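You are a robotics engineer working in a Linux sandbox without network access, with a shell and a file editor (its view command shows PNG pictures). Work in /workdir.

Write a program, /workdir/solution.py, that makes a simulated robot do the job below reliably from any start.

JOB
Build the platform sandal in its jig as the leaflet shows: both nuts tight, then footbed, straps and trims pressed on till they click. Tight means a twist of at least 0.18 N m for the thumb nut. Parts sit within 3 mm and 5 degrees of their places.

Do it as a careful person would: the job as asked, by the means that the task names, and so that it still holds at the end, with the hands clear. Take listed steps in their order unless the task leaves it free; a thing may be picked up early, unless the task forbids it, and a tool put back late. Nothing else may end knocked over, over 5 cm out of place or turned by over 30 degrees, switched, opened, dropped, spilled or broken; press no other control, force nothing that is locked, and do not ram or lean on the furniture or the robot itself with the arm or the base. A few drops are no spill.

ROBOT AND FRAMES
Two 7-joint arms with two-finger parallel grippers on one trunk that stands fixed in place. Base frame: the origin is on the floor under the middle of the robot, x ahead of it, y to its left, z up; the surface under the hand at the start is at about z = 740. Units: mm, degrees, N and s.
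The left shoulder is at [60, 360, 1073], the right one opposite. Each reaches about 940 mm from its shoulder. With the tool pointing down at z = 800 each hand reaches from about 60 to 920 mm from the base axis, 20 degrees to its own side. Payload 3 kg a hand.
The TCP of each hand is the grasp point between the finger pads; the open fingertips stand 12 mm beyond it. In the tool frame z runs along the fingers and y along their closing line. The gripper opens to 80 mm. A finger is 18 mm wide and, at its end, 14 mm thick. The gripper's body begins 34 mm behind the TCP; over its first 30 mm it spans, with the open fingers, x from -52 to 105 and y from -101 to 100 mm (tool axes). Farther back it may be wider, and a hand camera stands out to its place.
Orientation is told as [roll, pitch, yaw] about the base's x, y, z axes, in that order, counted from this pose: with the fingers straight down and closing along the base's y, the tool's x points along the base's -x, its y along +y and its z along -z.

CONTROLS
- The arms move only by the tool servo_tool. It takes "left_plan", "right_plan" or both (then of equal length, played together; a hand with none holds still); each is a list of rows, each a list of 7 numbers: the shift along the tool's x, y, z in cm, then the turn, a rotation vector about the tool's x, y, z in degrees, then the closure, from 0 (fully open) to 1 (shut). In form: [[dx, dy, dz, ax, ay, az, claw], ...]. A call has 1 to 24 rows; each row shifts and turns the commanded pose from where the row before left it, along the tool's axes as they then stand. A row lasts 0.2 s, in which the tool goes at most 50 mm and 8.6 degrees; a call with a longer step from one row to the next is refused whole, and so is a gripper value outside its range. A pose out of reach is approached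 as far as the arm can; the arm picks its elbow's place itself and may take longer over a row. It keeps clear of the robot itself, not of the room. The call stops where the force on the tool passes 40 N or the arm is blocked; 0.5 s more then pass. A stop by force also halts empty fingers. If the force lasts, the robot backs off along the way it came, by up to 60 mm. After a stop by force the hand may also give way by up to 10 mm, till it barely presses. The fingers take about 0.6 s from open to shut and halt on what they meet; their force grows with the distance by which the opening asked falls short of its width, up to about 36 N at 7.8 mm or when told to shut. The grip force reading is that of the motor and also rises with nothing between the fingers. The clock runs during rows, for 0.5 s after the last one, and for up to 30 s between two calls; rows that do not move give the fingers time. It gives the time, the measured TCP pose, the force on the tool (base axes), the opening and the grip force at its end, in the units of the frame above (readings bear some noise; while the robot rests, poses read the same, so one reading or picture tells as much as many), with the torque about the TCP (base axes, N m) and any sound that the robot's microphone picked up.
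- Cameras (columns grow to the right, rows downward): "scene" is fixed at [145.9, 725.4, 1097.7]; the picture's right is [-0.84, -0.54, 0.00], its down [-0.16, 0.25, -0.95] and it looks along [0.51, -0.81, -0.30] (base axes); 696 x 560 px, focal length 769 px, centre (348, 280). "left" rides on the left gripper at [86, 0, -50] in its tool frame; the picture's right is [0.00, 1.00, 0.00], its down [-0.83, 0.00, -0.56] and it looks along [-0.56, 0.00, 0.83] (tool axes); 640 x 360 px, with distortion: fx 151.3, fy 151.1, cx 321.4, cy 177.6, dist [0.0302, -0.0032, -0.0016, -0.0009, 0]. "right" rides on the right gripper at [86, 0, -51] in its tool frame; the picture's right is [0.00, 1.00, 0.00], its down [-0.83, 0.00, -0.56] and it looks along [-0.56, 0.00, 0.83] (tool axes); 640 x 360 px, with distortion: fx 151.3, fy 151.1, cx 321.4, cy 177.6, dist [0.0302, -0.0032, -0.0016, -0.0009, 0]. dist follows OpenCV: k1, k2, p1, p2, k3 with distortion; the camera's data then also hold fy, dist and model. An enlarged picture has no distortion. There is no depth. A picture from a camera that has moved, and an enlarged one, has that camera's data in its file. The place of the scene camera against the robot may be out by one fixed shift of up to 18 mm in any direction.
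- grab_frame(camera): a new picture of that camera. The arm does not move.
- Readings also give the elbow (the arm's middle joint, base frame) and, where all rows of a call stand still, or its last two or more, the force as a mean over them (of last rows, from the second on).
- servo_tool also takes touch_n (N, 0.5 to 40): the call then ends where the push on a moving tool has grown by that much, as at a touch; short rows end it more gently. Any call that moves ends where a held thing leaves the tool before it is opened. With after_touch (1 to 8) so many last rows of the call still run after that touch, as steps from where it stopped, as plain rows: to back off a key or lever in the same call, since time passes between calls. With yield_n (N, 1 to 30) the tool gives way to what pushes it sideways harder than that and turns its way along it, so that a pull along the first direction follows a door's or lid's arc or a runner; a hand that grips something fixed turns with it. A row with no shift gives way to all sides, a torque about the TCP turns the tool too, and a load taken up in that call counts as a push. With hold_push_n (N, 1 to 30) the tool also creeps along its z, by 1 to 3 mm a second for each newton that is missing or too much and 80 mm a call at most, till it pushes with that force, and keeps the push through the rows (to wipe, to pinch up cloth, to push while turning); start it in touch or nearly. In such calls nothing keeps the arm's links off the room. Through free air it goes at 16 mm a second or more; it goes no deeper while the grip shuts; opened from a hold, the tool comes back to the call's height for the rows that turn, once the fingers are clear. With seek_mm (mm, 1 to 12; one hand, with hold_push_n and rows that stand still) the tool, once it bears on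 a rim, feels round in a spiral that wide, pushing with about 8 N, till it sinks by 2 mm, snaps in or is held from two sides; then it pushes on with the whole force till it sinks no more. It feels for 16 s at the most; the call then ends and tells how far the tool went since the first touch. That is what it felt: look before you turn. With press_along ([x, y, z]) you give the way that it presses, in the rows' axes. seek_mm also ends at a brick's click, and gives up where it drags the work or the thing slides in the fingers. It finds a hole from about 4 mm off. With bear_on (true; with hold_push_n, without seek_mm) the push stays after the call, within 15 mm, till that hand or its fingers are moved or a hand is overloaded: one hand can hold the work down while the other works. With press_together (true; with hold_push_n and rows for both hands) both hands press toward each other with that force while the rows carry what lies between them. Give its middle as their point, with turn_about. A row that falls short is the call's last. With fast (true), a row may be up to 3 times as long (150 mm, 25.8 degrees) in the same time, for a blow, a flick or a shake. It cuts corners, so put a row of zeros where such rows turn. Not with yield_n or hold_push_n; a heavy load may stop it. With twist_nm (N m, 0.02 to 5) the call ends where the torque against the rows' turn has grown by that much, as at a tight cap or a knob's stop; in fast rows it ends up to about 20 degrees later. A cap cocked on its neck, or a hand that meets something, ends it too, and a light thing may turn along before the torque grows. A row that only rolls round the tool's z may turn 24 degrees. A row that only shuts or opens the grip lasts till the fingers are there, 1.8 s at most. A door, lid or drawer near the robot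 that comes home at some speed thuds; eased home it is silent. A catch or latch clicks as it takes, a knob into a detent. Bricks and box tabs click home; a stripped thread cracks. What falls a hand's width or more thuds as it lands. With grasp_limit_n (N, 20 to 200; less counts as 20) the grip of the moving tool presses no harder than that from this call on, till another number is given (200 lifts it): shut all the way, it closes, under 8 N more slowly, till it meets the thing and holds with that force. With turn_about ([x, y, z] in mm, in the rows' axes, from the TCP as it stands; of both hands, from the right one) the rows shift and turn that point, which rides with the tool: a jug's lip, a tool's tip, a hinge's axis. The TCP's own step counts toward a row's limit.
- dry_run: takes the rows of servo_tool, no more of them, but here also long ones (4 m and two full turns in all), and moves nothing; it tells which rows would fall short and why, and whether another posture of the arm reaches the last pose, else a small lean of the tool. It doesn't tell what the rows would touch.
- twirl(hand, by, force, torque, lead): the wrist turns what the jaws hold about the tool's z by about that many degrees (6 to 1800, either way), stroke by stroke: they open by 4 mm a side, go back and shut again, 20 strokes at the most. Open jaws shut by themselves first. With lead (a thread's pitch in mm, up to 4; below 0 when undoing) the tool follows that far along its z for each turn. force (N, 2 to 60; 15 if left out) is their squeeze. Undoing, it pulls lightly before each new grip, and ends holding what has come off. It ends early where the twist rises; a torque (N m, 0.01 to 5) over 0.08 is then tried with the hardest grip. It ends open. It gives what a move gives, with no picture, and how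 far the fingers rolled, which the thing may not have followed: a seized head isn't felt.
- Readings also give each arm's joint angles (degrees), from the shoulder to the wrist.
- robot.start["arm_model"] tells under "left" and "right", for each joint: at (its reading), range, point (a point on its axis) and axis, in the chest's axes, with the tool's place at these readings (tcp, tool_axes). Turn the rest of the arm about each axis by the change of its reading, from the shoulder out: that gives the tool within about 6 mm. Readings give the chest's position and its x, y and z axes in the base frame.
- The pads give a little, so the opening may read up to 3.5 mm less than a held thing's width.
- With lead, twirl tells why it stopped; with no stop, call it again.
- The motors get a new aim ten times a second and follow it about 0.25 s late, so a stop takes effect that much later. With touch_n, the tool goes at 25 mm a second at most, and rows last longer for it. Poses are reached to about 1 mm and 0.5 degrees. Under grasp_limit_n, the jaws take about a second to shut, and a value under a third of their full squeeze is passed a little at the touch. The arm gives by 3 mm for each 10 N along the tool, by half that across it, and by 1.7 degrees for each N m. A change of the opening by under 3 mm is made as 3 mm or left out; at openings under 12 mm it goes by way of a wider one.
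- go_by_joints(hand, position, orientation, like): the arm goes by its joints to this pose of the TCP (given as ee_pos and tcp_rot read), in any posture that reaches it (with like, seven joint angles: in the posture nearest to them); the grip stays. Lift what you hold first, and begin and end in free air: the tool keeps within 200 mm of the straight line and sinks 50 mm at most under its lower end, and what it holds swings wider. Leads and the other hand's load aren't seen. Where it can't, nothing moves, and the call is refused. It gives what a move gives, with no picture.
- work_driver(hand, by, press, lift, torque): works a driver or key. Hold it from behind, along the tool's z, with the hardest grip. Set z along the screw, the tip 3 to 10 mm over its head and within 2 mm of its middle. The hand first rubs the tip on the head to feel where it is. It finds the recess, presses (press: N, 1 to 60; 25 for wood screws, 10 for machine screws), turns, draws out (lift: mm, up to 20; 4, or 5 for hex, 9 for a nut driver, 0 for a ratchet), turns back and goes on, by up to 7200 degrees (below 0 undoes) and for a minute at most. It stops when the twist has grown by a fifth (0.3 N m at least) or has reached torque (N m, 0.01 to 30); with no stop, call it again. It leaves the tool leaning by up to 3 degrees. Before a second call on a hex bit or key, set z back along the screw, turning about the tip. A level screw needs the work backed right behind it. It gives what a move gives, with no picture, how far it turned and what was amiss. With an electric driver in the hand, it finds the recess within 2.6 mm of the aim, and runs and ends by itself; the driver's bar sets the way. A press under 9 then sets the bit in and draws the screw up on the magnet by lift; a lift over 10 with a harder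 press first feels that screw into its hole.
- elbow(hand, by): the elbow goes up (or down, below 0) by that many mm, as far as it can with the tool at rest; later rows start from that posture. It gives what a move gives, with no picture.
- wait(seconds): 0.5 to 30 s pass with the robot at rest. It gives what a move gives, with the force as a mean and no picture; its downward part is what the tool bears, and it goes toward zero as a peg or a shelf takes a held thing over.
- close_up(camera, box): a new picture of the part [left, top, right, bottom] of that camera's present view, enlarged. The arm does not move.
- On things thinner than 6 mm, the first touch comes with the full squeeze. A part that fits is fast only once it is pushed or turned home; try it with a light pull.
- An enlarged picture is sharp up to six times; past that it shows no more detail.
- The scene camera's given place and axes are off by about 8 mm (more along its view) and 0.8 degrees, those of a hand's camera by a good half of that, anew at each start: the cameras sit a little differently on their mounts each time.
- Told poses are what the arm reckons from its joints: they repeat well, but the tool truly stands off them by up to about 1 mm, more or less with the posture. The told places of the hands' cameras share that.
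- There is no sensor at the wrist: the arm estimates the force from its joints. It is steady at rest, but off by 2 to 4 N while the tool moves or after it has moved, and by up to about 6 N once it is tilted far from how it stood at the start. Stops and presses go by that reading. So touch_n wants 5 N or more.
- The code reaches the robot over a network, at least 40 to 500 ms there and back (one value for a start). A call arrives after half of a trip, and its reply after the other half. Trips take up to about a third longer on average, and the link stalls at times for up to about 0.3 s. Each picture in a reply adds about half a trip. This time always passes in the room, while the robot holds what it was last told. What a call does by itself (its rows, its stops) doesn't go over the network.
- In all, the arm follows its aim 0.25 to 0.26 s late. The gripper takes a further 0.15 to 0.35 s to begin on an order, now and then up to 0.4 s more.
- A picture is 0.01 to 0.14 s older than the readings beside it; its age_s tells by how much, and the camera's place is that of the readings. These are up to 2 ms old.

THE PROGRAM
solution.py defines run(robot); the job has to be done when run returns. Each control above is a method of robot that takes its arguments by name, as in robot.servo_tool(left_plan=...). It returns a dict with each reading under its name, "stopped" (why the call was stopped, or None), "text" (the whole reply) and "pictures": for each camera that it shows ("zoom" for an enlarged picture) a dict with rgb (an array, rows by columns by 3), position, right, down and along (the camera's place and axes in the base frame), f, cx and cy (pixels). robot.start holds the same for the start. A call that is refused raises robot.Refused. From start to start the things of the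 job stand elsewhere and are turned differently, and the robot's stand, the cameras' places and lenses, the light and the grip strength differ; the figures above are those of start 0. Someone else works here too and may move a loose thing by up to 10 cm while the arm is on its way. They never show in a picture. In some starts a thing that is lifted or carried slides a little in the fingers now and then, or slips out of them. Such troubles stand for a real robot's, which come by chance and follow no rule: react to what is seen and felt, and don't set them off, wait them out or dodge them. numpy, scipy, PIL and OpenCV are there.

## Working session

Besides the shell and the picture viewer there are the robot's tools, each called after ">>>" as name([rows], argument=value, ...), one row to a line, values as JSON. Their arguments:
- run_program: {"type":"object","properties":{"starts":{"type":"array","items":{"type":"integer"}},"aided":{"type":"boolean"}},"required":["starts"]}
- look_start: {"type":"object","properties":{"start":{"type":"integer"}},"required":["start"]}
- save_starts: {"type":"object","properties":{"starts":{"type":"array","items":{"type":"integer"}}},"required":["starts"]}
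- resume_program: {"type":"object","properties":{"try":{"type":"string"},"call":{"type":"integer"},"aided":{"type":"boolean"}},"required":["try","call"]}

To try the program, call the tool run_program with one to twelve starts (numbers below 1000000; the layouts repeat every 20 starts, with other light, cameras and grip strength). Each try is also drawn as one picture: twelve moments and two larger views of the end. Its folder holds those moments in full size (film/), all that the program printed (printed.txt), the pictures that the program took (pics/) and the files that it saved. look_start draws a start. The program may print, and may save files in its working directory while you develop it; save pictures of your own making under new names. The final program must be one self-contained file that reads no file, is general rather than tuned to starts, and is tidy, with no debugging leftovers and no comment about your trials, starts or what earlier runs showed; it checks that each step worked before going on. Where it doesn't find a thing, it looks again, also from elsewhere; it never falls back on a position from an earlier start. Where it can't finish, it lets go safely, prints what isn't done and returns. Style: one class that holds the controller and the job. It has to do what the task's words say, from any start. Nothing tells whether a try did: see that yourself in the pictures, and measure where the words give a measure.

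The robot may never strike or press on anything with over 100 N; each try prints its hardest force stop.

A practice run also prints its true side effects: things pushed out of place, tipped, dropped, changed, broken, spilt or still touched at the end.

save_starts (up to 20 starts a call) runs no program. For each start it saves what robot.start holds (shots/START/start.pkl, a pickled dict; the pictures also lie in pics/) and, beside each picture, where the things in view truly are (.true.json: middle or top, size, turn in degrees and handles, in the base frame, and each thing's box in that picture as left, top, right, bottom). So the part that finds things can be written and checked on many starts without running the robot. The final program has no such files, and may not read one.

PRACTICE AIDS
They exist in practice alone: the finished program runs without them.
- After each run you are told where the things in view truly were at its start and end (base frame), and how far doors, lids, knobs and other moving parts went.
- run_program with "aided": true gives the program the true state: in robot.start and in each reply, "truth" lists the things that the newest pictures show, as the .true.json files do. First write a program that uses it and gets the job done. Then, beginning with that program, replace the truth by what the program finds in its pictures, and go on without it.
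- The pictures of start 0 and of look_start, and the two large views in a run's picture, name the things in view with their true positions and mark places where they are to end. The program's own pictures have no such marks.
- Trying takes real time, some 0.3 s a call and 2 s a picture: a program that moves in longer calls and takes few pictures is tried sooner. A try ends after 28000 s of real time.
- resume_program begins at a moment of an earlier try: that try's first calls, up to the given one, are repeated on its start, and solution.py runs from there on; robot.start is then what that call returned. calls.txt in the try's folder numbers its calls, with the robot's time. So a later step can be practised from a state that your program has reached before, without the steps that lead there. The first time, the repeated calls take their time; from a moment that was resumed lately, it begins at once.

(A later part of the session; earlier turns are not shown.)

```bash
cd /workdir && cat src/b_robot.py src/c_vision.py
```

```text
class Trouble(Exception):
    """A step did not work out."""


class SandalBuilder:
    def __init__(self, robot):
        self.robot = robot
        self.state = robot.start
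        self.shapes = kit_shapes()
        self.grips = {kind: (strap_grips if kind in STRAPS else flat_grips)(kind, model)
                      for kind, model in self.shapes.items()}
        self.bias = {hand: np.zeros(3) for hand in SIDES}       # brings both arms' readings into one frame
        self.aim = {hand: self.pose(hand) for hand in SIDES}    # the pose that the rows so far add up to
        self.claw = dict.fromkeys(SIDES, 0.0)
        self.load = dict.fromkeys(SIDES)
        self.optics, self.lens, self.shoulder = {}, {}, {}
        for hand in SIDES:
            picture = self.optics[hand] = robot.start["pictures"][hand]
            axes = Rotation.from_matrix(np.column_stack([picture[key] for key in ("right", "down", "along")]))
            self.lens[hand] = inverse(self.pose(hand)) @ frame(picture["position"], axes.as_matrix())
            self.shoulder[hand] = (np.array(robot.start["arm_model"][hand]["point"][0])
                                   @ np.array(robot.start["chest axes"]) + robot.start["chest position"])
        self.board = self.sandal = None
        self.room = np.zeros((0, 3))
        self.parts = []         # the loose parts
        self.done = 0           # how many of the steps are done
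        self.surveys = 0
        self.clicked = False

    # ---- Moving ----

    def call(self, control, **arguments):
        reply = getattr(self.robot, control)(**arguments)
        if "left_ee_pos" in reply:
            self.state = reply
        self.clicked |= any(sound in str(reply.get("heard")) for sound in ("snap", "click"))
        return reply

    def pose(self, hand):
        rotation = Rotation.from_euler("xyz", self.state[f"{hand}_tcp_rot"], degrees=True)
        return frame(self.state[f"{hand}_ee_pos"] + self.bias[hand], rotation.as_matrix() @ DOWN)

    def gap(self, hand):
        return self.state[f"{hand}_grip_width"]

    def bearing(self, hand, point):
        return heading(point - self.shoulder[hand])

    def attitude(self, hand, point, yaw, lean=0.0, sway=0.0):
        """A tool rotation: the fingers lean away from the shoulder and sway across that."""
        tilt = turn([0, 0, self.bearing(hand, point)]) @ (sway, -lean, 0)
        return turn(tilt) @ turn([0, 0, yaw]) @ DOWN

    def spelled(self, hand, pose):
        """A pose as position, tilt and a yaw that is counted within the wrist's range."""
        axis = -pose[:3, 2]
        tilt = unit(np.cross(UP, axis)) * np.degrees(np.arccos(np.clip(axis[2], -1, 1)))
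        middle = self.bearing(hand, pose[:3, 3]) - 45 * SIDES[hand]
        yaw = heading(turn(-tilt) @ -pose[:3, 0])
        return np.r_[pose[:3, 3], tilt[:2], middle + (yaw - middle + 180) % 360 - 180]

    def between(self, hand, start, goal, stride=45.0, swing=8.0):
        """The poses, a row apart, that lead from one pose to another."""
        a, b = self.spelled(hand, start), self.spelled(hand, goal)
        turning = np.linalg.norm(b[3:5] - a[3:5]) + abs(b[5] - a[5])
        count = int(max(np.linalg.norm(b[:3] - a[:3]) / stride, turning / swing)) + 1
        return [frame(x[:3], turn([*x[3:5], 0]) @ turn([0, 0, x[5]]) @ DOWN)
                for x in np.linspace(a, b, count + 1)[1:]]

    def through(self, hand, goals, start=None, **pace):
        poses = [self.aim[hand] if start is None else start]
        for goal in goals:
            if max(apart(poses[-1], goal)) > 0.01:
                poses += self.between(hand, poses[-1], goal, **pace)
        return poses[1:] or poses

    def rows(self, hand, poses):
        steps = [inverse(a) @ b for a, b in zip([self.aim[hand], *poses], poses)]
        return [[*(step[:3, 3] / 10).tolist(), *rotvec(step).tolist(), self.claw[hand]] for step in steps]

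    def play(self, hand, poses, **options):
        """Takes the tool through the poses; tells why it stopped, if it did."""
        for first in range(0, len(poses), 24):
            batch = poses[first:first + 24]
            stopped = self.call("servo_tool", **{f"{hand}_plan": self.rows(hand, batch)}, **options)["stopped"]
            self.aim[hand] = batch[-1]
            if stopped:
                self.aim[hand] = self.pose(hand)
                return stopped
        return None

    def push(self, hand, poses, force, **options):
        """Goes through the poses while pressing straight down; afterwards the aim lies under the tool."""
        stopped = self.play(hand, poses, hold_push_n=force, press_along=(-self.aim[hand][2, :3]).tolist(), **options)
        if not stopped:
            give = GIVE * (1 + self.aim[hand][2, 2] ** 2) / 2 * self.state[f"{hand}_ft_force"][2]
            self.aim[hand] = raised(self.aim[hand], self.pose(hand)[2, 3] - give - self.aim[hand][2, 3])
        return stopped

    def ease(self, hand):
        """Stops pressing."""
        self.play(hand, self.through(hand, [raised(self.aim[hand], self.pose(hand)[2, 3] - self.aim[hand][2, 3])]))

    def seek(self, hand):
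        """Feels round for the place at which the held part sinks in; tells whether it found one."""
        return "sank" in (self.push(hand, [self.aim[hand]] * 4, 8, seek_mm=3) or "")

    def move(self, hand, *goals, **pace):
        """A move through free air, at whose end the reckoned aim is checked against the reading."""
        stopped = self.play(hand, self.through(hand, goals, **pace))
        error = inverse(self.aim[hand]) @ self.pose(hand)
        distance, angle = apart(self.aim[hand], self.pose(hand))
        share = 1.0 if distance > 1.5 or angle > 0.8 else 0.3
        self.aim[hand] = self.aim[hand] @ frame(share * error[:3, 3], share * rotvec(error))
        if stopped or distance > 10:
            raise Trouble(f"the {hand} arm did not get through ({stopped or 'out of reach'})")

    def feel(self, hand, goal, force, stride=5.0):
        """A slow move that ends at a touch; tells whether there was one."""
        return bool(self.play(hand, self.through(hand, [goal], stride=stride), touch_n=force))

    def set_gap(self, hand, gap):
        self.claw[hand] = float(np.clip(1 - gap / 80, 0, 1))
        self.play(hand, [self.aim[hand]])

    def strain(self, hand, pose):
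        """How near a pose is to the end of the arm's reach or the wrist's range; beyond 1 it is past it."""
        axis = pose[:3, 2]
        wrist = pose[:3, 3] - 207 * axis - self.shoulder[hand]
        along = wrist @ axis
        stretch = np.hypot(np.linalg.norm(wrist - along * axis) - 88, along)
        twist = self.spelled(hand, pose)[5] - self.bearing(hand, pose[:3, 3]) + 45 * SIDES[hand]
        return max(abs(stretch - 510) / 192, abs(twist) / 152)

    def can_follow(self, hand, goals):
        """Asks the robot whether the arm gets through these poses."""
        poses = self.through(hand, goals, stride=1000, swing=70)
        try:
            reply = self.call("dry_run", **{f"{hand}_plan": self.rows(hand, poses)})
        except self.robot.Refused:
            return False
        return f"{hand} hand would fall short" not in reply

    # ---- Looking ----

    def viewpoint(self, hand, point, distance, rotation):
        """The tool pose from which the camera sees the point well clear of the fingers."""
        ray = turn([0, -22, 0]) @ UP
        return frame(point - rotation @ (self.lens[hand][:3, 3] + distance * ray), rotation)

    def shoot(self, hand, points, margin=10.0):
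        """An enlarged picture that shows these points with a margin (mm) round them."""
        optics = self.optics[hand]
        local = placed(inverse(self.pose(hand) @ self.lens[hand]), points)
        depth = np.maximum(local[:, 2:], 10.0)
        flat = np.clip(local[:, :2] / depth, -2, 2)
        radial = 1 + np.polyval([optics["dist"][1], optics["dist"][0], 0], (flat ** 2).sum(axis=1))
        pixels = (optics["cx"], optics["cy"]) + optics["f"] * flat * radial[:, None]
        spare = optics["f"] * margin / depth
        low, high = (pixels - spare).min(axis=0), (pixels + spare).max(axis=0)
        size = np.array(optics["rgb"].shape[1::-1])
        finest = max(optics["f"] / (3 * np.median(depth)), 1 / 6)      # three pixels to a mm will do
        half = size / 2 * min(max(*((high - low) / size), finest), 1)
        middle = np.clip((low + high) / 2, half, size - half)
        box = np.round(np.r_[middle - half, middle + half]).astype(int).tolist()
        picture = self.call("close_up", camera=hand, box=box)["pictures"]["zoom"]
        view = SimpleNamespace(hand=hand, tool=self.pose(hand), f=picture["f"], rgb=np.array(picture["rgb"]),
                               centre=np.array([picture["cx"], picture["cy"]]), blurs={})
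        view.free = np.pad(np.ones(np.subtract(view.rgb.shape[:2], 8), np.uint8), 4)
        own = [*hand_boxes(self.gap(hand))[:4], ((-32, -101, -36), (32, 101, -34))]
        self.blank(view, [placed(view.tool, corners(box)) for box in own])
        colours = np.log(view.rgb[::4, ::4][view.free[::4, ::4] > 0] + 12.0)
        colours = colours[colours.sum(axis=1) > np.percentile(colours.sum(axis=1), 30)]
        tint = np.ptp(colours, axis=1)
        view.grey = np.median(colours[tint <= np.percentile(tint, 25)], axis=0)
        return view

    def blank(self, view, solids):
        """Leaves what these solids hide out of the view."""
        view.free &= 1 - cv2.dilate(self.cover(view, solids), np.ones((7, 7), np.uint8))

    def camera(self, view, lens=None):
        """The true pose of the camera that took the view."""
        return view.tool @ (self.lens[view.hand] if lens is None else lens)

    def project(self, view, points, camera=None):
        local = placed(inverse(self.camera(view) if camera is None else camera), points)
        return view.centre + view.f * local[..., :2] / np.maximum(local[..., 2:], 5.0)

    @staticmethod
    def sample(image, pixels):
        pixels = pixels.astype(np.float32)
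        if pixels.ndim == 2:
            return SandalBuilder.sample(image, pixels[:, None])[:, 0]
        return cv2.remap(image, pixels[..., 0], pixels[..., 1], cv2.INTER_LINEAR)

    @staticmethod
    def blurred(view, sigma):
        if sigma not in view.blurs:
            view.blurs[sigma] = cv2.GaussianBlur(view.rgb.astype(np.float32), (0, 0), sigma)
        return view.blurs[sigma]

    def cover(self, view, solids):
        """A mask of the pixels on which convex solids (given by their corners) fall."""
        mask = np.zeros(view.rgb.shape[:2], np.uint8)
        for solid in solids:
            pixels = np.clip(self.project(view, solid), -3000, 3000)
            cv2.fillConvexPoly(mask, cv2.convexHull(np.round(pixels * 8).astype(np.int32)), 1, shift=3)
        return mask

    def shown_edges(self, view, model, pose):
        """The edge samples that should show: their indices, pixels and outward normals."""
        eye = placed(inverse(pose), self.camera(view)[:3, 3]) - model.point
        one, two = ((face * eye).sum(axis=1) > 0 for face in (model.one, model.two))
        index = np.flatnonzero((one ^ two) | (model.crease & one))
        point = model.point[index]
        pixels, ahead, outside = (self.project(view, placed(pose, point + 0.1 * step)) for step in
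                                  (0, model.tangent[index], model.one[index] + model.two[index]))
        normals = unit(ahead - pixels)[:, ::-1] * (1, -1)
        walls = self.project(view, placed(pose, point + 0.1 * model.two[index]))
        outside = np.where(model.crease[index, None], walls, outside)
        normals *= np.where(((outside - pixels) * normals).sum(axis=1) < 0, -1, 1)[:, None]
        keep = self.sample(view.free, pixels) > 0
        if model.skin is not None:
            body = self.cover(view, placed(pose, model.skin))
            keep &= model.crease[index] | (self.sample(body, pixels + 3 * normals) == 0)
        return index[keep], pixels[keep], normals[keep]

    # ---- Fitting a part's edges to pictures ----

    def match(self, view, model, pose, reach):
        """For each shown edge sample, the likeliest edge of the picture within `reach` pixels."""
        index, pixels, normals = self.shown_edges(view, model, pose)
        if len(index) < 10:
            return None
        fine = reach <= 3
        step = reach / 8
        offsets = np.arange(-11, 12) * step
        image = self.blurred(view, 0.8 if fine else 1.5 if reach < 16 else 3.0)
        line = self.sample(image, pixels[:, None] + offsets[:, None] * normals[:, None])
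        if fine:
            strength = np.linalg.norm(line[:, 1:-5] - line[:, 5:-1], axis=2) / (line.mean(axis=(1, 2))[:, None] + 30)
        else:
            line = np.log(line + 12)
            drop = sum(line[:, 3 - k:20 - k] - line[:, 3 + k:20 + k] for k in (1, 2, 3)) / 3
            cue = model.cue[index]
            signed = np.einsum("nsc,nc->ns", drop, cue)
            contrast = np.linalg.norm(drop, axis=2) * 0.4
            strength = np.where(cue.any(axis=1)[:, None], np.maximum(signed, 0) + 0.15 * contrast, contrast)
        best = np.argmax(strength * np.exp(-0.5 * (offsets[3:-3] / reach) ** 2), axis=1)
        rows, inner = np.arange(len(best)), np.clip(best, 1, 15)
        before, peak, after = (strength[rows, inner + k] for k in (-1, 0, 1))
        shift = np.clip(0.5 * (before - after) / np.minimum(before - 2 * peak + after, -1e-6), -1, 1)
        weight = peak ** 2 / (peak ** 2 + (0.04 if fine else 0.08) ** 2) * (best == inner)
        offset = (inner - 8 + shift) * step
        return SimpleNamespace(view=view, index=index, points=model.point[index], normals=normals,
                               found=pixels + offset[:, None] * normals, offset=offset, weight=weight)

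    def misfit(self, match, pose, lens=None):
        pixels = self.project(match.view, placed(pose, match.points), self.camera(match.view, lens))
        return ((pixels - match.found) * match.normals).sum(axis=1)

    @staticmethod
    def solve(misfits, weights, start, spread, scale, rounds=3):
        """Robust least squares; `spread` is how far each unknown is expected to be from zero."""
        x = np.array(start, float)
        for _ in range(rounds):
            error = misfits(x)
            slopes = np.column_stack([(misfits(x + step) - error) / 0.01 for step in 0.01 * np.eye(len(x))])
            weight = weights / (1 + (error / scale) ** 2) ** 2 / (3 * scale) ** 2
            x -= np.linalg.solve(slopes.T @ (slopes * weight[:, None]) + np.diag(spread ** -2.0),
                                 slopes.T @ (weight * error) + x / spread ** 2)
        return x

    def fit(self, views, kind, guess, spread, about=None, reaches=(12, 8, 5, 3, 2)):
        """Refines a pose; gives it with the share of its edges that the pictures confirm.

        `spread` is the doubt in the guess: shifts and turns along the axes of the frame `about`.
        """
        model = self.shapes[kind]
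        if about is None:
            about = frame(placed(guess, model.middle))
        local = inverse(about) @ guess

        def posed(x):
            return about @ frame(x[:3], x[3:]) @ local

        x = np.zeros(6)
        for reach in (*reaches, None):
            matches = [self.match(view, model, posed(x), reach or 3) for view in views]
            matches = [match for match in matches if match]
            if not matches:
                return guess, 0.0
            weights = np.concatenate([match.weight for match in matches])
            if reach:
                x = self.solve(lambda y: np.concatenate([self.misfit(m, posed(y)) for m in matches]),
                               weights, x, np.array(spread, float), reach / 2, rounds=2)
        offsets = np.concatenate([match.offset for match in matches])
        return posed(x), float(np.mean(weights * np.exp(-(offsets / 1.5) ** 2)))
```

```bash
cd /workdir && cat src/d_find.py src/e_scan.py
```

```text
    # ---- Finding the jig ----

    def find_outsole(self):
        """Looks for the outsole from over the table, and from elsewhere if it isn't there."""
        for (x, y), hand in itertools.product(((600, 180), (750, 100), (450, 350)), SIDES):
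            point = np.array([x, y * SIDES[hand], TABLE])
            self.look_from(hand, point, 380, [(-178 * SIDES[hand], lean) for lean in (22, 30, 38)])
            view = self.shoot(hand, point + corners([(-230, -350, 0), (230, 350, 0)]), margin=0)
            for _, guess in self.guesses([view], "outsole", x + np.array([-220, 220]), point[1] + np.array([-400, 400]), 2):
                pose, quality = self.fit([view], "outsole", guess, (10, 10, 10, 1, 1, 5))
                if quality > 0.5:
                    return frame([*pose[:2, 3], self.level()], [0, 0, heading(pose[:3, 0])])
        raise Trouble("the outsole was not found")

    def find_jig(self):
        """Finds the outsole in its jig, checks both cameras on it and maps what stands round it."""
        self.board = self.sandal = self.find_outsole()
        seen = {hand: self.calibrate(hand, self.board) for hand in SIDES}
        mean = np.mean(list(seen.values()), axis=0)
        self.board = self.sandal = frame(mean[:3, 3], [0, 0, heading(mean[:3, 0])])
        for hand in SIDES:
            self.bias[hand] = mean[:3, 3] - seen[hand][:3, 3]
            self.aim[hand] = frame(self.bias[hand]) @ self.aim[hand]
        rim = oblong(*BOARD_X, *BOARD_Y)
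        solids = [at_height(spaced(np.vstack([rim, rim[:1]]), 4), -2)]
        for (x0, y0, low), (x1, y1, high) in FIXTURES:
            walls = spaced(oblong(x0, x1, y0, y1)[[0, 1, 2, 3, 0]], 6)
            solids += [at_height(walls, z) for z in np.arange(high, low, -12)]
            solids.append(at_height(grid((x0, x1), (y0, y1), 16).reshape(-1, 2), high))
        slope = spaced(np.array(LEAFLET)[:, 1:], 6)
        solids += [np.insert(slope, 0, x, axis=1) for x in np.linspace(LEAFLET[0][0], LEAFLET[1][0], 60)]
        self.room = placed(self.board, np.vstack(solids))

    def calibrate(self, hand, outsole):
        """Finds how the hand's camera sits on its mount, from views all round the outsole."""
        model, told = self.shapes["outsole"], self.lens[hand]
        spread = np.array([6, 6, 6, 0.5, 0.5, 0.5, 20, 20, 10, 0.2, 0.2, 3])
        x, views = np.zeros(12), []

        def unpack(y):
            return outsole @ frame(y[6:9], y[9:]), told @ frame(y[:3], y[3:6])

        def adjust(matches, scales):
            weights = np.concatenate([match.weight for match in matches])
            for scale in scales:
                x[:] = self.solve(lambda y: np.concatenate([self.misfit(m, *unpack(y)) for m in matches]),
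                                  weights, x, spread, scale)
            self.lens[hand] = unpack(x)[1]

        matches = []
        for yaw, lean, sway, distance in CALIBRATION_VIEWS:
            guess = unpack(x)[0]
            point = guess[:3, 3]
            yaw = self.bearing(hand, point) - SIDES[hand] * yaw
            try:
                self.look_from(hand, point, distance, [(yaw, lean + more, sway) for more in (0, 8, 16)])
            except Trouble:
                continue
            view = self.shoot(hand, placed(guess, model.cloud), margin=20 if len(views) < 3 else 10)
            seen, quality = self.fit([view], "outsole", guess, (12, 12, 12, 1, 1, 3), reaches=(24, 16, 10, 6, 3, 2))
            if quality > 0.3:
                views.append(view)
                matches.append(self.match(view, model, seen, 3))
                adjust(matches, (30, 8, 2))
        if len(views) < 4:
            raise Trouble(f"the {hand} camera could not be checked on the outsole")
        for reach in (3, 2):
            adjust([self.match(view, model, unpack(x)[0], reach) for view in views], (1,))
        return unpack(x)[0]

    # ---- Finding parts ----

    def overhead(self, views, spots, height):
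        """The views as from above, at a height over the spots: log colours, not a number where unseen."""
        pictures = []
        for view in views:
            pixels = self.project(view, spots + height * UP)
            colours = np.log(self.sample(self.blurred(view, 0.8), pixels) + 12) - view.grey
            pictures.append(np.where(self.sample(view.free, pixels)[..., None] > 0, colours, np.nan))
        return np.array(pictures, np.float32)

    @staticmethod
    def scan(maps, spots, marks, layers, yaws):
        """Slides and turns a template's marks over the maps; gives the best scores with their poses."""
        cell = spots[1, 0, 0] - spots[0, 0, 0]
        pad = int(np.linalg.norm(marks, axis=1).max() / cell) + 2
        rows, columns = maps.shape[1:]
        maps = np.pad(maps.astype(np.float32), ((0, 0), (pad, pad), (pad, pad)))
        best, best_yaw = np.zeros((2, rows, columns))
        for yaw in yaws:
            score = np.zeros((rows, columns), np.float32)
            offsets = np.round(marks @ turn([0, 0, yaw])[:2, :2].T / cell).astype(int) + pad
            for layer, (i, j) in zip(layers(yaw), offsets):
                score += maps[layer, i:i + rows, j:j + columns]
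            best_yaw[score > best] = yaw
            best = np.maximum(best, score)
        return best / len(marks), best_yaw

    @staticmethod
    def peaks(score, yaws, spots, count):
        width = int(20 / (spots[1, 0, 0] - spots[0, 0, 0]))
        tops = np.argwhere((score == ndimage.maximum_filter(score, width)) & (score > 0.25))
        tops = sorted(map(tuple, tops), key=lambda top: -score[top])[:count]
        return [(score[top], frame(spots[top], [0, 0, yaws[top]])) for top in tops]

    def flat_guesses(self, views, kind, spots, count):
        """Likely poses of a flat part, by the edges along its outline and the colour in its middle."""
        model, cell = self.shapes[kind], spots[1, 0, 0] - spots[0, 0, 0]
        pictures = self.overhead(views, spots, model.face)
        slopes = [(np.roll(pictures, -1, axis) - np.roll(pictures, 1, axis)) for axis in (1, 2)]
        along = [np.linalg.norm(np.cos(a) * slopes[0] + np.sin(a) * slopes[1], axis=-1)
                 for a in np.radians(np.arange(0, 180, 22.5))]
        maps = []
        for k in range(8):
            edge = np.maximum(along[k] - along[k - 4], 0)
            edge = np.nansum(edge / (edge + 0.15), axis=0) / np.maximum(np.isfinite(edge).sum(axis=0), 1)
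            maps.append((edge + ndimage.maximum_filter(edge, 3)) / 2)
        line = spaced(np.vstack([model.outline, model.outline[:1]]), max(model.size / 16, 2))
        marks, across = (line[1:] + line[:-1]) / 2, heading(np.diff(line, axis=0).T) + 90
        score, yaws = self.scan(np.array(maps), spots, marks, lambda yaw: np.round((across + yaw) / 22.5).astype(int) % 8,
                                np.arange(0, model.period, min(15, 150 * cell / model.size)))
        colour = np.ma.median(np.ma.masked_invalid(pictures), axis=0).filled(0)
        colour = cv2.GaussianBlur(colour, (0, 0), model.size / 6 / cell)
        for cue, low, high in COLOURS[kind]:
            score *= np.clip((colour @ cue - low) / (high - low), 0, 1)
        return self.peaks(score, yaws, spots, count)

    def strap_guesses(self, views, kind, spots, count):
        """Likely poses of a strap, by what is red in all views at each of several heights."""
        model, step = self.shapes[kind], 8.0
        red = np.array([np.fmin.reduce(self.overhead(views, spots, z) @ RED) for z in np.arange(4, 90, step)])
        red = np.clip((np.nan_to_num(red) - 0.3) / 0.3, 0, 1)
        maps = np.concatenate([(red + ndimage.maximum_filter(red, (1, 3, 3))) / 2, 1 - red])
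        line, normal = model.line[::3], model.normal[::3]
        band = np.vstack([line + (w, 0, 0) for w in (-8, 0, 8)])
        beside = np.vstack([line + 9 * normal, line - 9 * normal, line[[0, -1]] - 15 * UP])
        guesses = []
        for tilt, period in STRAP_RESTS:
            rest = self.resting(kind, turn(tilt))
            marks = placed(rest, np.vstack([band, beside]))
            layers = np.clip(marks[:, 2] // step, 0, len(red) - 1).astype(int)
            layers[len(band):] += len(red)
            score, yaws = self.scan(maps, spots, marks[:, :2], lambda _: layers, np.arange(0, period, 8))
            guesses += [(top, pose @ rest) for top, pose in self.peaks(score, yaws, spots, count) if top > 0.5]
        return guesses

    def guesses(self, views, kind, x, y, count):
        """The best guesses, with their scores, at poses of such a part in the ranges x and y."""
        small = kind not in SOLES and kind not in STRAPS
        border = np.array([-1, 1]) * (np.abs(self.shapes[kind].box - self.shapes[kind].middle).max() + 15)
        spots = grid(x + border, y + border, 1.25 if small else 2.5)
        spots = at_height(spots, self.ground(spots, 0 if small else 35))
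        found = (self.strap_guesses if kind in STRAPS else self.flat_guesses)(views, kind, spots, count)
        return sorted(found, key=lambda guess: -guess[0])

    def resting(self, kind, rotation):
        """The pose in which a part, so turned, rests on the origin."""
        model = self.shapes[kind]
        return frame(-np.r_[(rotation @ model.middle)[:2], (model.cloud @ rotation[2]).min()], rotation)

    def middle(self, part):
        return placed(part.pose, self.shapes[part.kind].middle)

    def settle(self, views, kind, guess):
        """A loose part as the views show it near the guess."""
        spread = (4, 4, 3, 8, 8, 8) if kind in STRAPS else (4, 4, 1, 1, 1, 8)
        pose, quality = self.fit(views, kind, guess, spread)
        return SimpleNamespace(kind=kind, pose=pose, quality=quality)

    def in_sight(self, view, points):
        return self.sample(view.free, self.project(view, points)).mean()

    def sightings(self, hand, views, kinds, x, y):
        """Scans the views for parts of these kinds, and checks each small guess in a closer picture."""
        found, doubts = [], [[] for _ in views]
        for kind in dict.fromkeys(kinds):
            count = kinds.count(kind) + 2
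            for _, guess in self.guesses(views, kind, x, y, count)[:count + (kind in STRAPS)]:
                if kind in SOLES:
                    found.append(self.settle(views, kind, guess))
                else:
                    ranks = [apart(view.tool, guess)[0] - 500 * self.in_sight(view, self.cloud(kind, guess)) for view in views]
                    doubts[np.argmin(ranks)].append((kind, guess))
        for view, guesses in reversed(list(zip(views, doubts))):
            closer = []
            for kind, guess in guesses:
                cloud = self.cloud(kind, guess)
                close = next((close for close in closer if self.in_sight(close, cloud) == 1), None)
                if close is None:
                    if not closer:
                        self.travel(hand, view.tool)
                    close = self.shoot(hand, cloud, margin=35)
                    closer.append(close)
                others = [other for other in views if other is not view and kind in STRAPS]
                found.append(self.settle([close, *others], kind, guess))
        return found

    def survey(self):
        """Looks the board over with each hand for the parts that are still to be fitted."""
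        kinds = [step.kind for step in STEPS[self.done:]]
        spots = SURVEY_SPOTS[self.surveys % len(SURVEY_SPOTS)]
        self.surveys += 1
        found = []
        for hand in SIDES:
            outward = np.sign(self.board[1, 0]) * SIDES[hand]
            views = []
            for x, y in spots:
                point = placed(self.board, (outward * x, y, 0))
                self.look_from(hand, point, 330, [(-178 * SIDES[hand], lean) for lean in (22, 30, 10, 38, 0, -10, 46)])
                views.append(self.shoot(hand, point + corners([(-190, -250, 0), (200, 250, 0)]), margin=0))
                self.blank(views[-1], self.sandal_solids())
            ends = placed(self.board, [(-40 * outward, BOARD_Y[0] - 220, 0), (520 * outward, BOARD_Y[1] + 50, 0)])
            found += self.sightings(hand, views, kinds, *np.sort(ends, axis=0).T[:2])
        self.parts = []
        for part in sorted(found, key=lambda part: -part.quality):
            if part.quality > 0.35 and part.kind in kinds and not any(self.same_spot(part, other) for other in self.parts):
                self.parts.append(part)
                kinds.remove(part.kind)

    def same_spot(self, a, b):
        """Whether two sightings claim the same piece of the picture."""
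        if (a.kind in SOLES) != (b.kind in SOLES) or (a.kind in STRAPS) != (b.kind in STRAPS):
            return False
        ours, theirs = (self.cloud(part.kind, part.pose)[::3] for part in (a, b))
        nearest = np.linalg.norm(ours[:, None] - theirs, axis=2).min(axis=1)
        return np.mean(nearest < 6) > 0.35

    def inspect(self, hand, part):
        """Brings a loose part's pose up to date from a close picture; tells whether it has stayed put."""
        view = self.shoot(hand, self.cloud(part.kind, part.pose), margin=22)
        x, y = self.middle(part)[:2, None] + (-20, 20)
        guesses = [pose for _, pose in self.guesses([view], part.kind, x, y, 1)[:2]]
        kept, *others = (self.settle([view], part.kind, guess) for guess in [part.pose, *guesses])
        seen = max([kept, *(other for other in others if other.quality > kept.quality + 0.07)], key=lambda p: p.quality)
        if seen.quality < 0.35:
            raise Trouble(f"the {part.kind} is not where it was")
        shift = np.linalg.norm(self.cloud(part.kind, seen.pose) - self.cloud(part.kind, part.pose), axis=1)
        part.pose = seen.pose
        return shift.max() < 5
```

```bash
cd /workdir && cat src/f_plan.py
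```

```text
    # ---- Keeping clear ----

    def level(self):
        return TABLE + BOARD if self.board is None else self.board[2, 3]

    def ground(self, points, overhang=0.0):
        """The height of the board or the table under the points."""
        if self.board is None:
            return np.full(points.shape[:-1], self.level())
        local = (points[..., :2] - self.board[:2, 3]) @ self.board[:2, :2]
        low, high = np.transpose([BOARD_X, BOARD_Y])
        return self.level() - BOARD * (np.maximum(low - local, local - high).max(axis=-1) > overhang)

    def cloud(self, kind, pose):
        return placed(pose, self.shapes[kind].cloud)

    def seat(self, step, yaw=0):
        return self.sandal @ frame((step.x, 0, step.z), (0, 0, yaw))

    def sandal_solids(self, steps=None):
        """Clouds of the sandal's parts, as it stands or after so many steps."""
        if self.sandal is None:
            return []
        studs = [np.vstack([at_height(ring(4, 8, x), z) for z in np.linspace(OUTSOLE, STUD_TOP, 15)]) for x in STUDS]
        return ([placed(self.sandal, stud) for stud in studs] + [self.cloud("outsole", self.sandal)]
                + [self.cloud(step.kind, self.seat(step)) for step in STEPS[:steps or self.done]])

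    def obstacles(self, but=None):
        return np.vstack([self.room, *self.sandal_solids(),
                          *(self.cloud(part.kind, part.pose) for part in self.parts if part is not but)])

    @staticmethod
    def distance(pose, boxes, cloud, most=30.0):
        """How far the cloud's points keep from boxes in the pose's frame, up to `most`."""
        local = placed(inverse(pose), cloud)
        near = (local > boxes[:, 0].min(axis=0) - most) & (local < boxes[:, 1].max(axis=0) + most)
        local = local[near.all(axis=1)].T
        outside = np.maximum(boxes[:, 0, :, None] - local, local - boxes[:, 1, :, None])
        return outside.max(axis=1).min(initial=most)

    def clearance(self, tool, gap, cloud, load=None):
        """The room round a hand and its load; that over the ground, which is well known, counts more."""
        boxes = hand_boxes(gap)
        room = self.distance(tool, boxes, cloud)
        points = placed(tool, boxes[:, CORNERS, (0, 1, 2)].reshape(-1, 3))
        if load:
            room = min(room, self.distance(tool @ load.pose, self.shapes[load.kind].box[None], cloud))
            points = np.vstack([points, self.cloud(load.kind, tool @ load.pose)])
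        return min(room, 4 * (points[:, 2] - self.ground(points)).min())

    def effort(self, hand, tool, gap, cloud):
        """How awkward it is to bring the hand to this pose and away again; infinite if it can't be done."""
        if tool[2, 2] > -0.57:
            return np.inf
        strain = max(self.strain(hand, pose) for pose in (tool, backed(tool, 100), raised(tool, 110)))
        room = 12.0
        for pose in (tool, *(backed(tool, d) for d in (15, 35, 65, 100)), *(raised(tool, h) for h in (20, 50, 100))):
            if strain > 1 or room < 1.5:
                return np.inf
            room = min(room, self.clearance(pose, gap, cloud))
        return 10 / max(room, 0.1) + strain ** 4 + slant(tool) / 40

    def travel(self, hand, goal):
        """Goes to the goal over whatever is in the way, and no higher than need be."""
        start, cloud = self.aim[hand], self.obstacles()

        def room(pose):
            return self.clearance(pose, 80 * (1 - self.claw[hand]), cloud, self.load[hand])

        needed = min(15.0, room(start), room(goal)) - 0.5
        for height in min(start[2, 3], goal[2, 3]) + np.arange(0, 300, 25):
            up, over = (raised(pose, max(height - pose[2, 3], 0)) for pose in (start, goal))
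            if all(room(pose) > needed for pose in self.through(hand, [over], up, stride=15)):
                break
        self.move(hand, up, over, goal)

    def park(self, hand):
        spot = frame(self.shoulder[hand] + (440, 60 * SIDES[hand], -50), DOWN)
        if apart(self.aim[hand], spot)[0] > 10:
            self.travel(hand, spot)

    def make_way(self, hand):
        self.park("right" if hand == "left" else "left")

    def look_from(self, hand, point, distance, attitudes):
        """Takes the camera to look at a point, in the first of the attitudes that the arm can take."""
        self.make_way(hand)
        for attitude in attitudes:
            pose = self.viewpoint(hand, point, distance, self.attitude(hand, point, *attitude))
            if (self.strain(hand, pose) < 1 and self.clearance(pose, 80, self.obstacles()) > 10
                    and self.can_follow(hand, [pose])):
                return self.travel(hand, pose)
        raise Trouble(f"the {hand} camera can't get a view")

    # ---- Choosing how to take a part ----

    def holds(self, pose, grips, cloud):
        """The easiest ways for each hand to take a part where it lies."""
        found = []
        for hand in SIDES:
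            rated = [SimpleNamespace(hand=hand, grip=grip, cost=self.effort(hand, pose @ grip.pose, grip.gap, cloud))
                     for grip in grips]
            found += best_first(rated)[:12]
        return found

    def plans(self, holds, seats, cloud):
        """The ways, best first, of taking a part with one of the holds and putting it on one of the seats."""
        return best_first([
            SimpleNamespace(hand=hold.hand, grip=hold.grip, seat=seat,
                            cost=hold.cost + self.effort(hold.hand, seat @ hold.grip.pose, hold.grip.gap, cloud))
            for hold in holds for seat in seats])

    def direct_plans(self, part, pose):
        """Ways of taking a part, if it lay so, straight to the next seat for its kind."""
        step = next(step for step in STEPS[self.done:] if step.kind == part.kind)
        seats = [self.seat(step, yaw) for yaw in range(0, 360, self.shapes[step.kind].period)]
        others = self.obstacles(but=part)
        grips = [grip for grip in self.grips[part.kind] if grip.final]
        return self.plans(self.holds(pose, grips, np.vstack([others, self.cloud(part.kind, pose)])), seats, others)

    def spare_seats(self, part):
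        """For each free spot, the nearest on the board first, the poses in which a part could lie there."""
        box = self.shapes[part.kind].box[None]
        tilts = [(0, 90, 0), (0, -90, 0), (0, 0, 0)] if part.kind in STRAPS else [(0, 0, 0)]
        rests = [frame(rotation=(0, 0, yaw)) @ self.resting(part.kind, turn(tilt))
                 for tilt in tilts for yaw in range(0, 360, 90 if part.kind in SOLES else 30)]
        others = self.obstacles(but=part)
        keep_off = [(others[others[:, 2] > self.level()], 40)]
        keep_off += [(self.cloud(sole.kind, sole.pose), 100) for sole in self.parts if sole.kind in SOLES and sole is not part]
        spots = [self.board @ frame((side * x, y, z)) for side in (1, -1) for x, y, z in SPARE_SPOTS]
        for spot in sorted(spots, key=lambda spot: (-round(spot[2, 3]), apart(spot, part.pose)[0])):
            yield [spot @ rest for rest in rests
                   if all(self.distance(spot @ rest, box, cloud, room) >= room for cloud, room in keep_off)]

    def plans_aside(self, part):
        """Ways of moving a part to a spot from which it can go straight to its seat."""
        others = self.obstacles(but=part)
        holds = self.holds(part.pose, self.grips[part.kind], self.obstacles())
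        for spares in self.spare_seats(part) if holds else ():
            plans, found = self.plans(holds, spares, others), []
            for spare in spares:
                ways = [plan for plan in plans if plan.seat is spare][:2]
                onward = ways and self.direct_plans(part, spare)
                for plan in ways if onward else ():
                    plan.cost += onward[0].cost
                    found.append(plan)
            yield from best_first(found)[:4]

    def drag_plans(self, part):
        """Ways of drawing a sole toward the middle of the board."""
        others = self.obstacles(but=part)
        inward = -np.sign((inverse(self.board) @ part.pose)[0, 3]) * self.board[:3, 0]
        holds = self.holds(part.pose, drag_grips(self.shapes[part.kind]), others)
        for length in (90, 60, 30):
            seat = frame(length * inward) @ part.pose
            if self.distance(seat, self.shapes[part.kind].box[None], others[others[:, 2] > self.level()]) > 5:
                yield from self.plans(holds, [seat], others)[:4]

    def blockers(self, part):
        """The loose parts that stand in the way of a hand that would take this one."""
        grips = self.grips[part.kind] + (drag_grips(self.shapes[part.kind]) if part.kind in SOLES else [])
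        for hold in best_first(self.holds(part.pose, grips, np.vstack([self.room, *self.sandal_solids()]))):
            tools = [backed(part.pose @ hold.grip.pose, distance) for distance in (0, 35)]
            for other in [other for other in self.parts if other is not part]:
                if min(self.clearance(tool, hold.grip.gap, self.cloud(other.kind, other.pose)) for tool in tools) < 3:
                    yield other

    def first_sound(self, part, plans):
        """The first of the plans that the arm says it can follow."""
        for plan in itertools.islice(plans, 12):
            self.make_way(plan.hand)
            pick, place = part.pose @ plan.grip.pose, plan.seat @ plan.grip.pose
            if self.can_follow(plan.hand, [backed(pick, 100), pick, raised(pick, 100), raised(place, 110), place]):
                return plan
        return None
```

```bash
cd /workdir && cat src/g_job.py
```

```text
    # ---- Handling parts ----

    def reach_for(self, part, plan):
        """Brings the open hand to the part, looking on the way; gives up if the part lies elsewhere."""
        hand = plan.hand
        self.claw[hand] = 1 - plan.grip.gap / 80
        self.travel(hand, backed(part.pose @ plan.grip.pose, 100))
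        if not self.inspect(hand, part):
            return False
        self.move(hand, backed(part.pose @ plan.grip.pose, 45))
        if not self.inspect(hand, part):
            self.move(hand, backed(self.aim[hand], 55))
            return False
        goal = part.pose @ plan.grip.pose
        if self.feel(hand, goal, 10) and apart(self.aim[hand], goal)[0] > 3:
            self.move(hand, backed(self.aim[hand], 60))
            raise Trouble(f"the fingers met something on their way to the {part.kind}")
        return True

    def take(self, part, plan):
        """Shuts the fingers on the part and lifts it."""
        hand, width = plan.hand, plan.grip.width
        self.set_gap(hand, 0)
        if not 0.75 * width - 4 < self.gap(hand) < width + 4:
            self.let_go(hand, plan.grip.gap)
            raise Trouble(f"the fingers missed the {part.kind}")
        self.parts = [other for other in self.parts if other is not part]
        self.load[hand] = SimpleNamespace(kind=part.kind, pose=inverse(plan.grip.pose), gap=plan.grip.gap,
                                          width=self.gap(hand))
        self.move(hand, raised(self.aim[hand], 30), stride=15)
        self.check_load(hand)

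    def check_load(self, hand):
        """Sees how the part sits between the fingers."""
        load = self.load[hand]
        view = self.shoot(hand, self.cloud(load.kind, self.pose(hand) @ load.pose), margin=12)

        def tried(x=0, z=0, pitch=0):
            guess = view.tool @ frame((x, 0, z), (0, pitch, 0)) @ load.pose
            return self.fit([view], load.kind, guess, (3, 1, 3, 2, 6, 2), about=view.tool)

        pose, quality = tried()
        if quality < 0.45:
            others = itertools.starmap(tried, itertools.product((-6, 0, 6), (0, 6), (-12, 0, 12)))
            pose, quality = max(others, key=lambda other: other[1])
        if quality < 0.3 or self.gap(hand) < load.width / 2 - 1:
            raise Trouble(f"the {load.kind} is not in the fingers as it should be")
        load.pose = inverse(view.tool) @ pose

    def let_go(self, hand, gap):
        self.set_gap(hand, gap)
        self.load[hand] = None
        self.move(hand, backed(self.aim[hand], 100), stride=25)

    def set_down(self, hand, seat):
        """Lays the held part on the board."""
        load = self.load[hand]
        goal = seat @ inverse(load.pose)
        self.travel(hand, raised(goal, 30))
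        self.feel(hand, raised(goal, -1), 6)
        self.parts.append(SimpleNamespace(kind=load.kind, pose=seat))
        self.let_go(hand, load.gap)

    def drag(self, part, plan):
        """Draws a sole over the board with the fingertips that rest on it."""
        hand, way = plan.hand, plan.seat[:3, 3] - part.pose[:3, 3]
        self.feel(hand, raised(self.aim[hand], -5), 5)
        start = self.aim[hand]
        self.push(hand, self.between(hand, start, frame(way) @ start, stride=5), 6)
        part.pose = frame(0.85 * (self.aim[hand] - start)[:3, 3] * (1, 1, 0)) @ part.pose
        self.move(hand, raised(self.aim[hand], 100))
        self.inspect(hand, part)

    def shift(self, part):
        """Moves a part to where it is easier to take; tells whether there was a way to try."""
        if plan := self.first_sound(part, self.plans_aside(part)):
            if self.reach_for(part, plan):
                self.take(part, plan)
                self.set_down(plan.hand, plan.seat)
        elif part.kind in SOLES and (plan := self.first_sound(part, self.drag_plans(part))):
            if self.reach_for(part, plan):
                self.drag(part, plan)
        return bool(plan)

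    def fetch(self, kind):
        """Gets a part into a hand so that it can go on its seat, first moving it or its neighbours if need be."""
        for _ in range(8):
            parts = sorted((part for part in self.parts if part.kind == kind),
                           key=lambda part: apart(part.pose, self.sandal)[0])
            if not parts:
                raise Trouble(f"no {kind} was found")
            for part in parts:
                if plan := self.first_sound(part, self.direct_plans(part, part.pose)):
                    if self.reach_for(part, plan):
                        self.take(part, plan)
                        return plan
                    break
            else:
                if not any(self.shift(part) for part in itertools.chain(parts, self.blockers(parts[0]))):
                    break
        raise Trouble(f"no hand can take the {kind} where it lies")

    def clear_round(self):
        """Moves the parts away that the growing sandal would hem in."""
        for part in [part for part in self.parts if part.kind not in SOLES]:
            its_turn = max(index for index, step in enumerate(STEPS) if step.kind == part.kind)
            grips = [grip for grip in self.grips[part.kind] if grip.final or part.kind in STRAPS]
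            holds = self.holds(part.pose, grips, np.vstack([self.room, *self.sandal_solids(its_turn)]))
            if not any(hold.cost < 5 for hold in holds):
                self.shift(part)

    # ---- Fitting parts to the sandal ----

    def sight(self, hand, kind, pose, spread=(2, 2, 1.5, 0.3, 0.3, 1.5)):
        """Fits a part that is on the sandal, near the given pose, to a new picture."""
        view = self.shoot(hand, self.cloud(kind, pose))
        if load := self.load[hand]:
            self.blank(view, [self.cloud(load.kind, view.tool @ load.pose)])
        return self.fit([view], kind, pose, spread)

    def sight_seat(self, hand, step, seat):
        """Where a seat is, by a look at the part that bears it."""
        bearer = [other for other in STEPS[:self.done] if other.kind in SOLES or other.x == step.x][-1]
        expected = self.seat(bearer)
        pose, quality = self.sight(hand, bearer.kind, expected, *(() if bearer.kind in SOLES else ((2, 2, 1, 2, 2, 2),)))
        if quality < 0.4:
            return seat
        seen = pose @ inverse(expected) @ seat
        return frame(seen[:3, 3], [0, 0, heading(seen[:3, 0])])

    def lower(self, hand, step, seat):
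        """Lowers the held part onto what guides it to its seat, and on till it bears."""
        load = self.load[hand]
        for _ in range(4):
            if step.kind not in SOLES:
                self.travel(hand, raised(seat @ inverse(load.pose), 100))
                seat = self.sight_seat(hand, step, seat)
            self.travel(hand, raised(seat @ inverse(load.pose), step.rise + 15))
            self.check_load(hand)
            goal = seat @ inverse(load.pose)
            if self.clearance(goal, load.width + 4, self.obstacles()) < 0.5:
                raise Trouble(f"the {step.kind} has slid too far in the fingers")
            self.move(hand, raised(goal, step.rise + 10), raised(goal, step.rise + 4), stride=6)
            self.feel(hand, raised(goal, max(step.rise - 12, -2)), 6, stride=4)
            entered = self.clicked or self.pose(hand)[2, 3] - goal[2, 3] < step.rise - 3.5 or self.seek(hand)
            self.note("   lower", entered, self.pose(hand)[:3, 3] - goal[:3, 3], (self.state["stopped"] or "")[30:90])
            if entered and step.fixing == "stack":
                self.feel(hand, raised(self.aim[hand], goal[2, 3] - 2 - self.aim[hand][2, 3]), 20, stride=4)
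                entered = self.pose(hand)[2, 3] - goal[2, 3] < 2.5
            if entered or self.clicked:
                return
            self.move(hand, raised(goal, step.rise + 15), stride=15)
        raise Trouble(f"the {step.kind} would not go onto its seat")

    def press(self, hand):
        """Presses down, harder and harder, till there is a click or the fingers slide."""
        start = self.pose(hand)[2, 3]
        for force in (12, 20, 26, 30, 30):
            if not self.clicked and self.pose(hand)[2, 3] > start - 8:
                self.push(hand, [self.aim[hand]] * 8, force)
                self.note("   press", force, self.pose(hand)[2, 3] - start, self.state[f"{hand}_ft_force"], self.state.get("heard"))
        if not self.clicked and self.pose(hand)[2, 3] > start - 8:
            self.play(hand, [raised(self.aim[hand], -1), *[raised(self.aim[hand], -2)] * 8])
        self.ease(hand)

    def press_on(self, step):
        """Presses on top of a part on the sandal with shut fingers."""
        top = (-30 if step.kind in SOLES else 0, 0, self.shapes[step.kind].box[1, 2] + TIP + 4)
        grips = [grip(top, turn([0, 0, yaw])[0], -UP, 0) for yaw in range(0, 360, 30)]
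        seat, cloud = self.seat(step), self.obstacles()
        plan = self.first_sound(SimpleNamespace(pose=seat), self.plans(self.holds(seat, grips, cloud), [seat], cloud))
        if not plan:
            raise Trouble(f"no hand can press on the {step.kind}")
        hand, tool = plan.hand, seat @ plan.grip.pose
        self.claw[hand] = 1.0
        self.travel(hand, raised(tool, 60))
        self.feel(hand, raised(tool, -8), 6)
        self.press(hand)
        self.move(hand, raised(tool, 100))
        return hand

    def screw_down(self, hand):
        """Runs the nut between the fingers down its stud and tightens it."""
        self.load[hand] = None
        for _ in range(7):
            stopped = self.call("twirl", hand=hand, by=1800, force=15, torque=0.25, lead=PITCH)["stopped"] or ""
            self.aim[hand], self.claw[hand] = self.pose(hand), 1 - self.gap(hand) / 80
            self.note("   twirl", stopped, self.pose(hand)[:3, 3])
            if "nothing" in stopped:
                raise Trouble("the nut came off its stud")
            if "twist" in stopped and self.tighten(hand):
                return
        raise Trouble("the nut did not get tight")

    def tighten(self, hand):
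        """Turns the nut with the hardest grip, at most till the fingers slip over a corner; tells whether it is tight."""
        point = self.aim[hand][:3, 3]
        self.move(hand, frame(point, self.attitude(hand, point, self.bearing(hand, point) - 45 * SIDES[hand])))
        gap, rest, twists = self.gap(hand), self.state[f"{hand}_ft_torque"][2], [0.0]
        self.set_gap(hand, 0)
        while len(twists) < 20 and twists[-1] < 0.45:
            self.play(hand, [self.aim[hand] @ frame(rotation=(0, 0, 4))])
            twists.append(self.state[f"{hand}_ft_torque"][2] - rest)
        self.note("   twists", np.round(twists, 2).tolist())
        self.set_gap(hand, gap)
        return np.sort(twists)[-2:].mean() > 0.25

    def sits(self, hand, step):
        """Looks whether a part is on its seat, and how the sandal now lies in its jig."""
        middle = frame(self.shapes[step.kind].middle)
        yaw = self.spelled(hand, self.aim[hand])[5]
        self.look_from(hand, placed(self.seat(step), middle[:3, 3]), 190,
                       [(yaw + more, lean) for more in (0, 40, -40, 80, -80) for lean in (0, 15, 30)])
        sole = [other for other in STEPS[:self.done + 1] if other.kind in SOLES][-1]
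        pose, quality = self.sight(hand, sole.kind, self.seat(sole), (3, 3, 3, 2, 2, 3))
        if quality > 0.5 and apart(pose, self.seat(sole))[0] < 5 and slant(pose) < 3:
            self.sandal = frame([*pose[:2, 3], self.level()], [0, 0, heading(pose[:3, 0])])
        if sole is not step:
            pose, quality = self.sight(hand, step.kind, self.seat(step), (3, 3, 3, 2, 2, 8))
        return quality > 0.5 and apart(pose @ middle, self.seat(step) @ middle)[0] < 3.5 and slant(pose) < 5

    def carry_out(self, step):
        plan = self.fetch(step.kind)
        hand = plan.hand
        self.clicked = False
        self.lower(hand, step, plan.seat)
        if step.fixing == "screw":
            self.screw_down(hand)
        elif step.fixing == "click":
            self.press(hand)
        self.let_go(hand, plan.grip.gap)
        self.finish(hand, step)

    def finish(self, hand, step):
        """Checks a part that has been put on, and presses it home if it has not clicked yet."""
        if not self.sits(hand, step):
            raise Trouble(f"the {step.kind} does not sit as it should")
        if step.fixing == "click" and not self.clicked:
            hand = self.press_on(step)
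            if not (self.clicked and self.sits(hand, step)):
                raise Trouble(f"the {step.kind} did not click home")
        self.done += 1

    def recover(self):
        """Lays down whatever a hand may still hold, and takes the hands clear."""
        for hand in SIDES:
            load = self.load[hand]
            if load and self.gap(hand) > load.width / 2 - 1:
                self.move(hand, raised(self.aim[hand], max(self.level() + 150 - self.aim[hand][2, 3], 0)), stride=15)
                others = self.obstacles()
                hold = SimpleNamespace(hand=hand, cost=0, grip=SimpleNamespace(pose=inverse(load.pose), gap=load.gap))
                for spares in self.spare_seats(SimpleNamespace(kind=load.kind, pose=self.aim[hand] @ load.pose)):
                    if plans := self.plans([hold], spares, others):
                        self.set_down(hand, plans[0].seat)
                        break
            self.load[hand] = None
            self.set_gap(hand, 80)

    def build(self):
        self.find_jig()
        self.survey()
        self.work()

    def work(self):
        troubles = 0
        while self.done < len(STEPS) and troubles < 3:
            try:
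                if self.done == 3:
                    self.clear_round()
                self.carry_out(STEPS[self.done])
            except Trouble as trouble:
                print(trouble)
                troubles += 1
                self.recover()
                self.survey()
        for hand in SIDES:
            self.park(hand)
```

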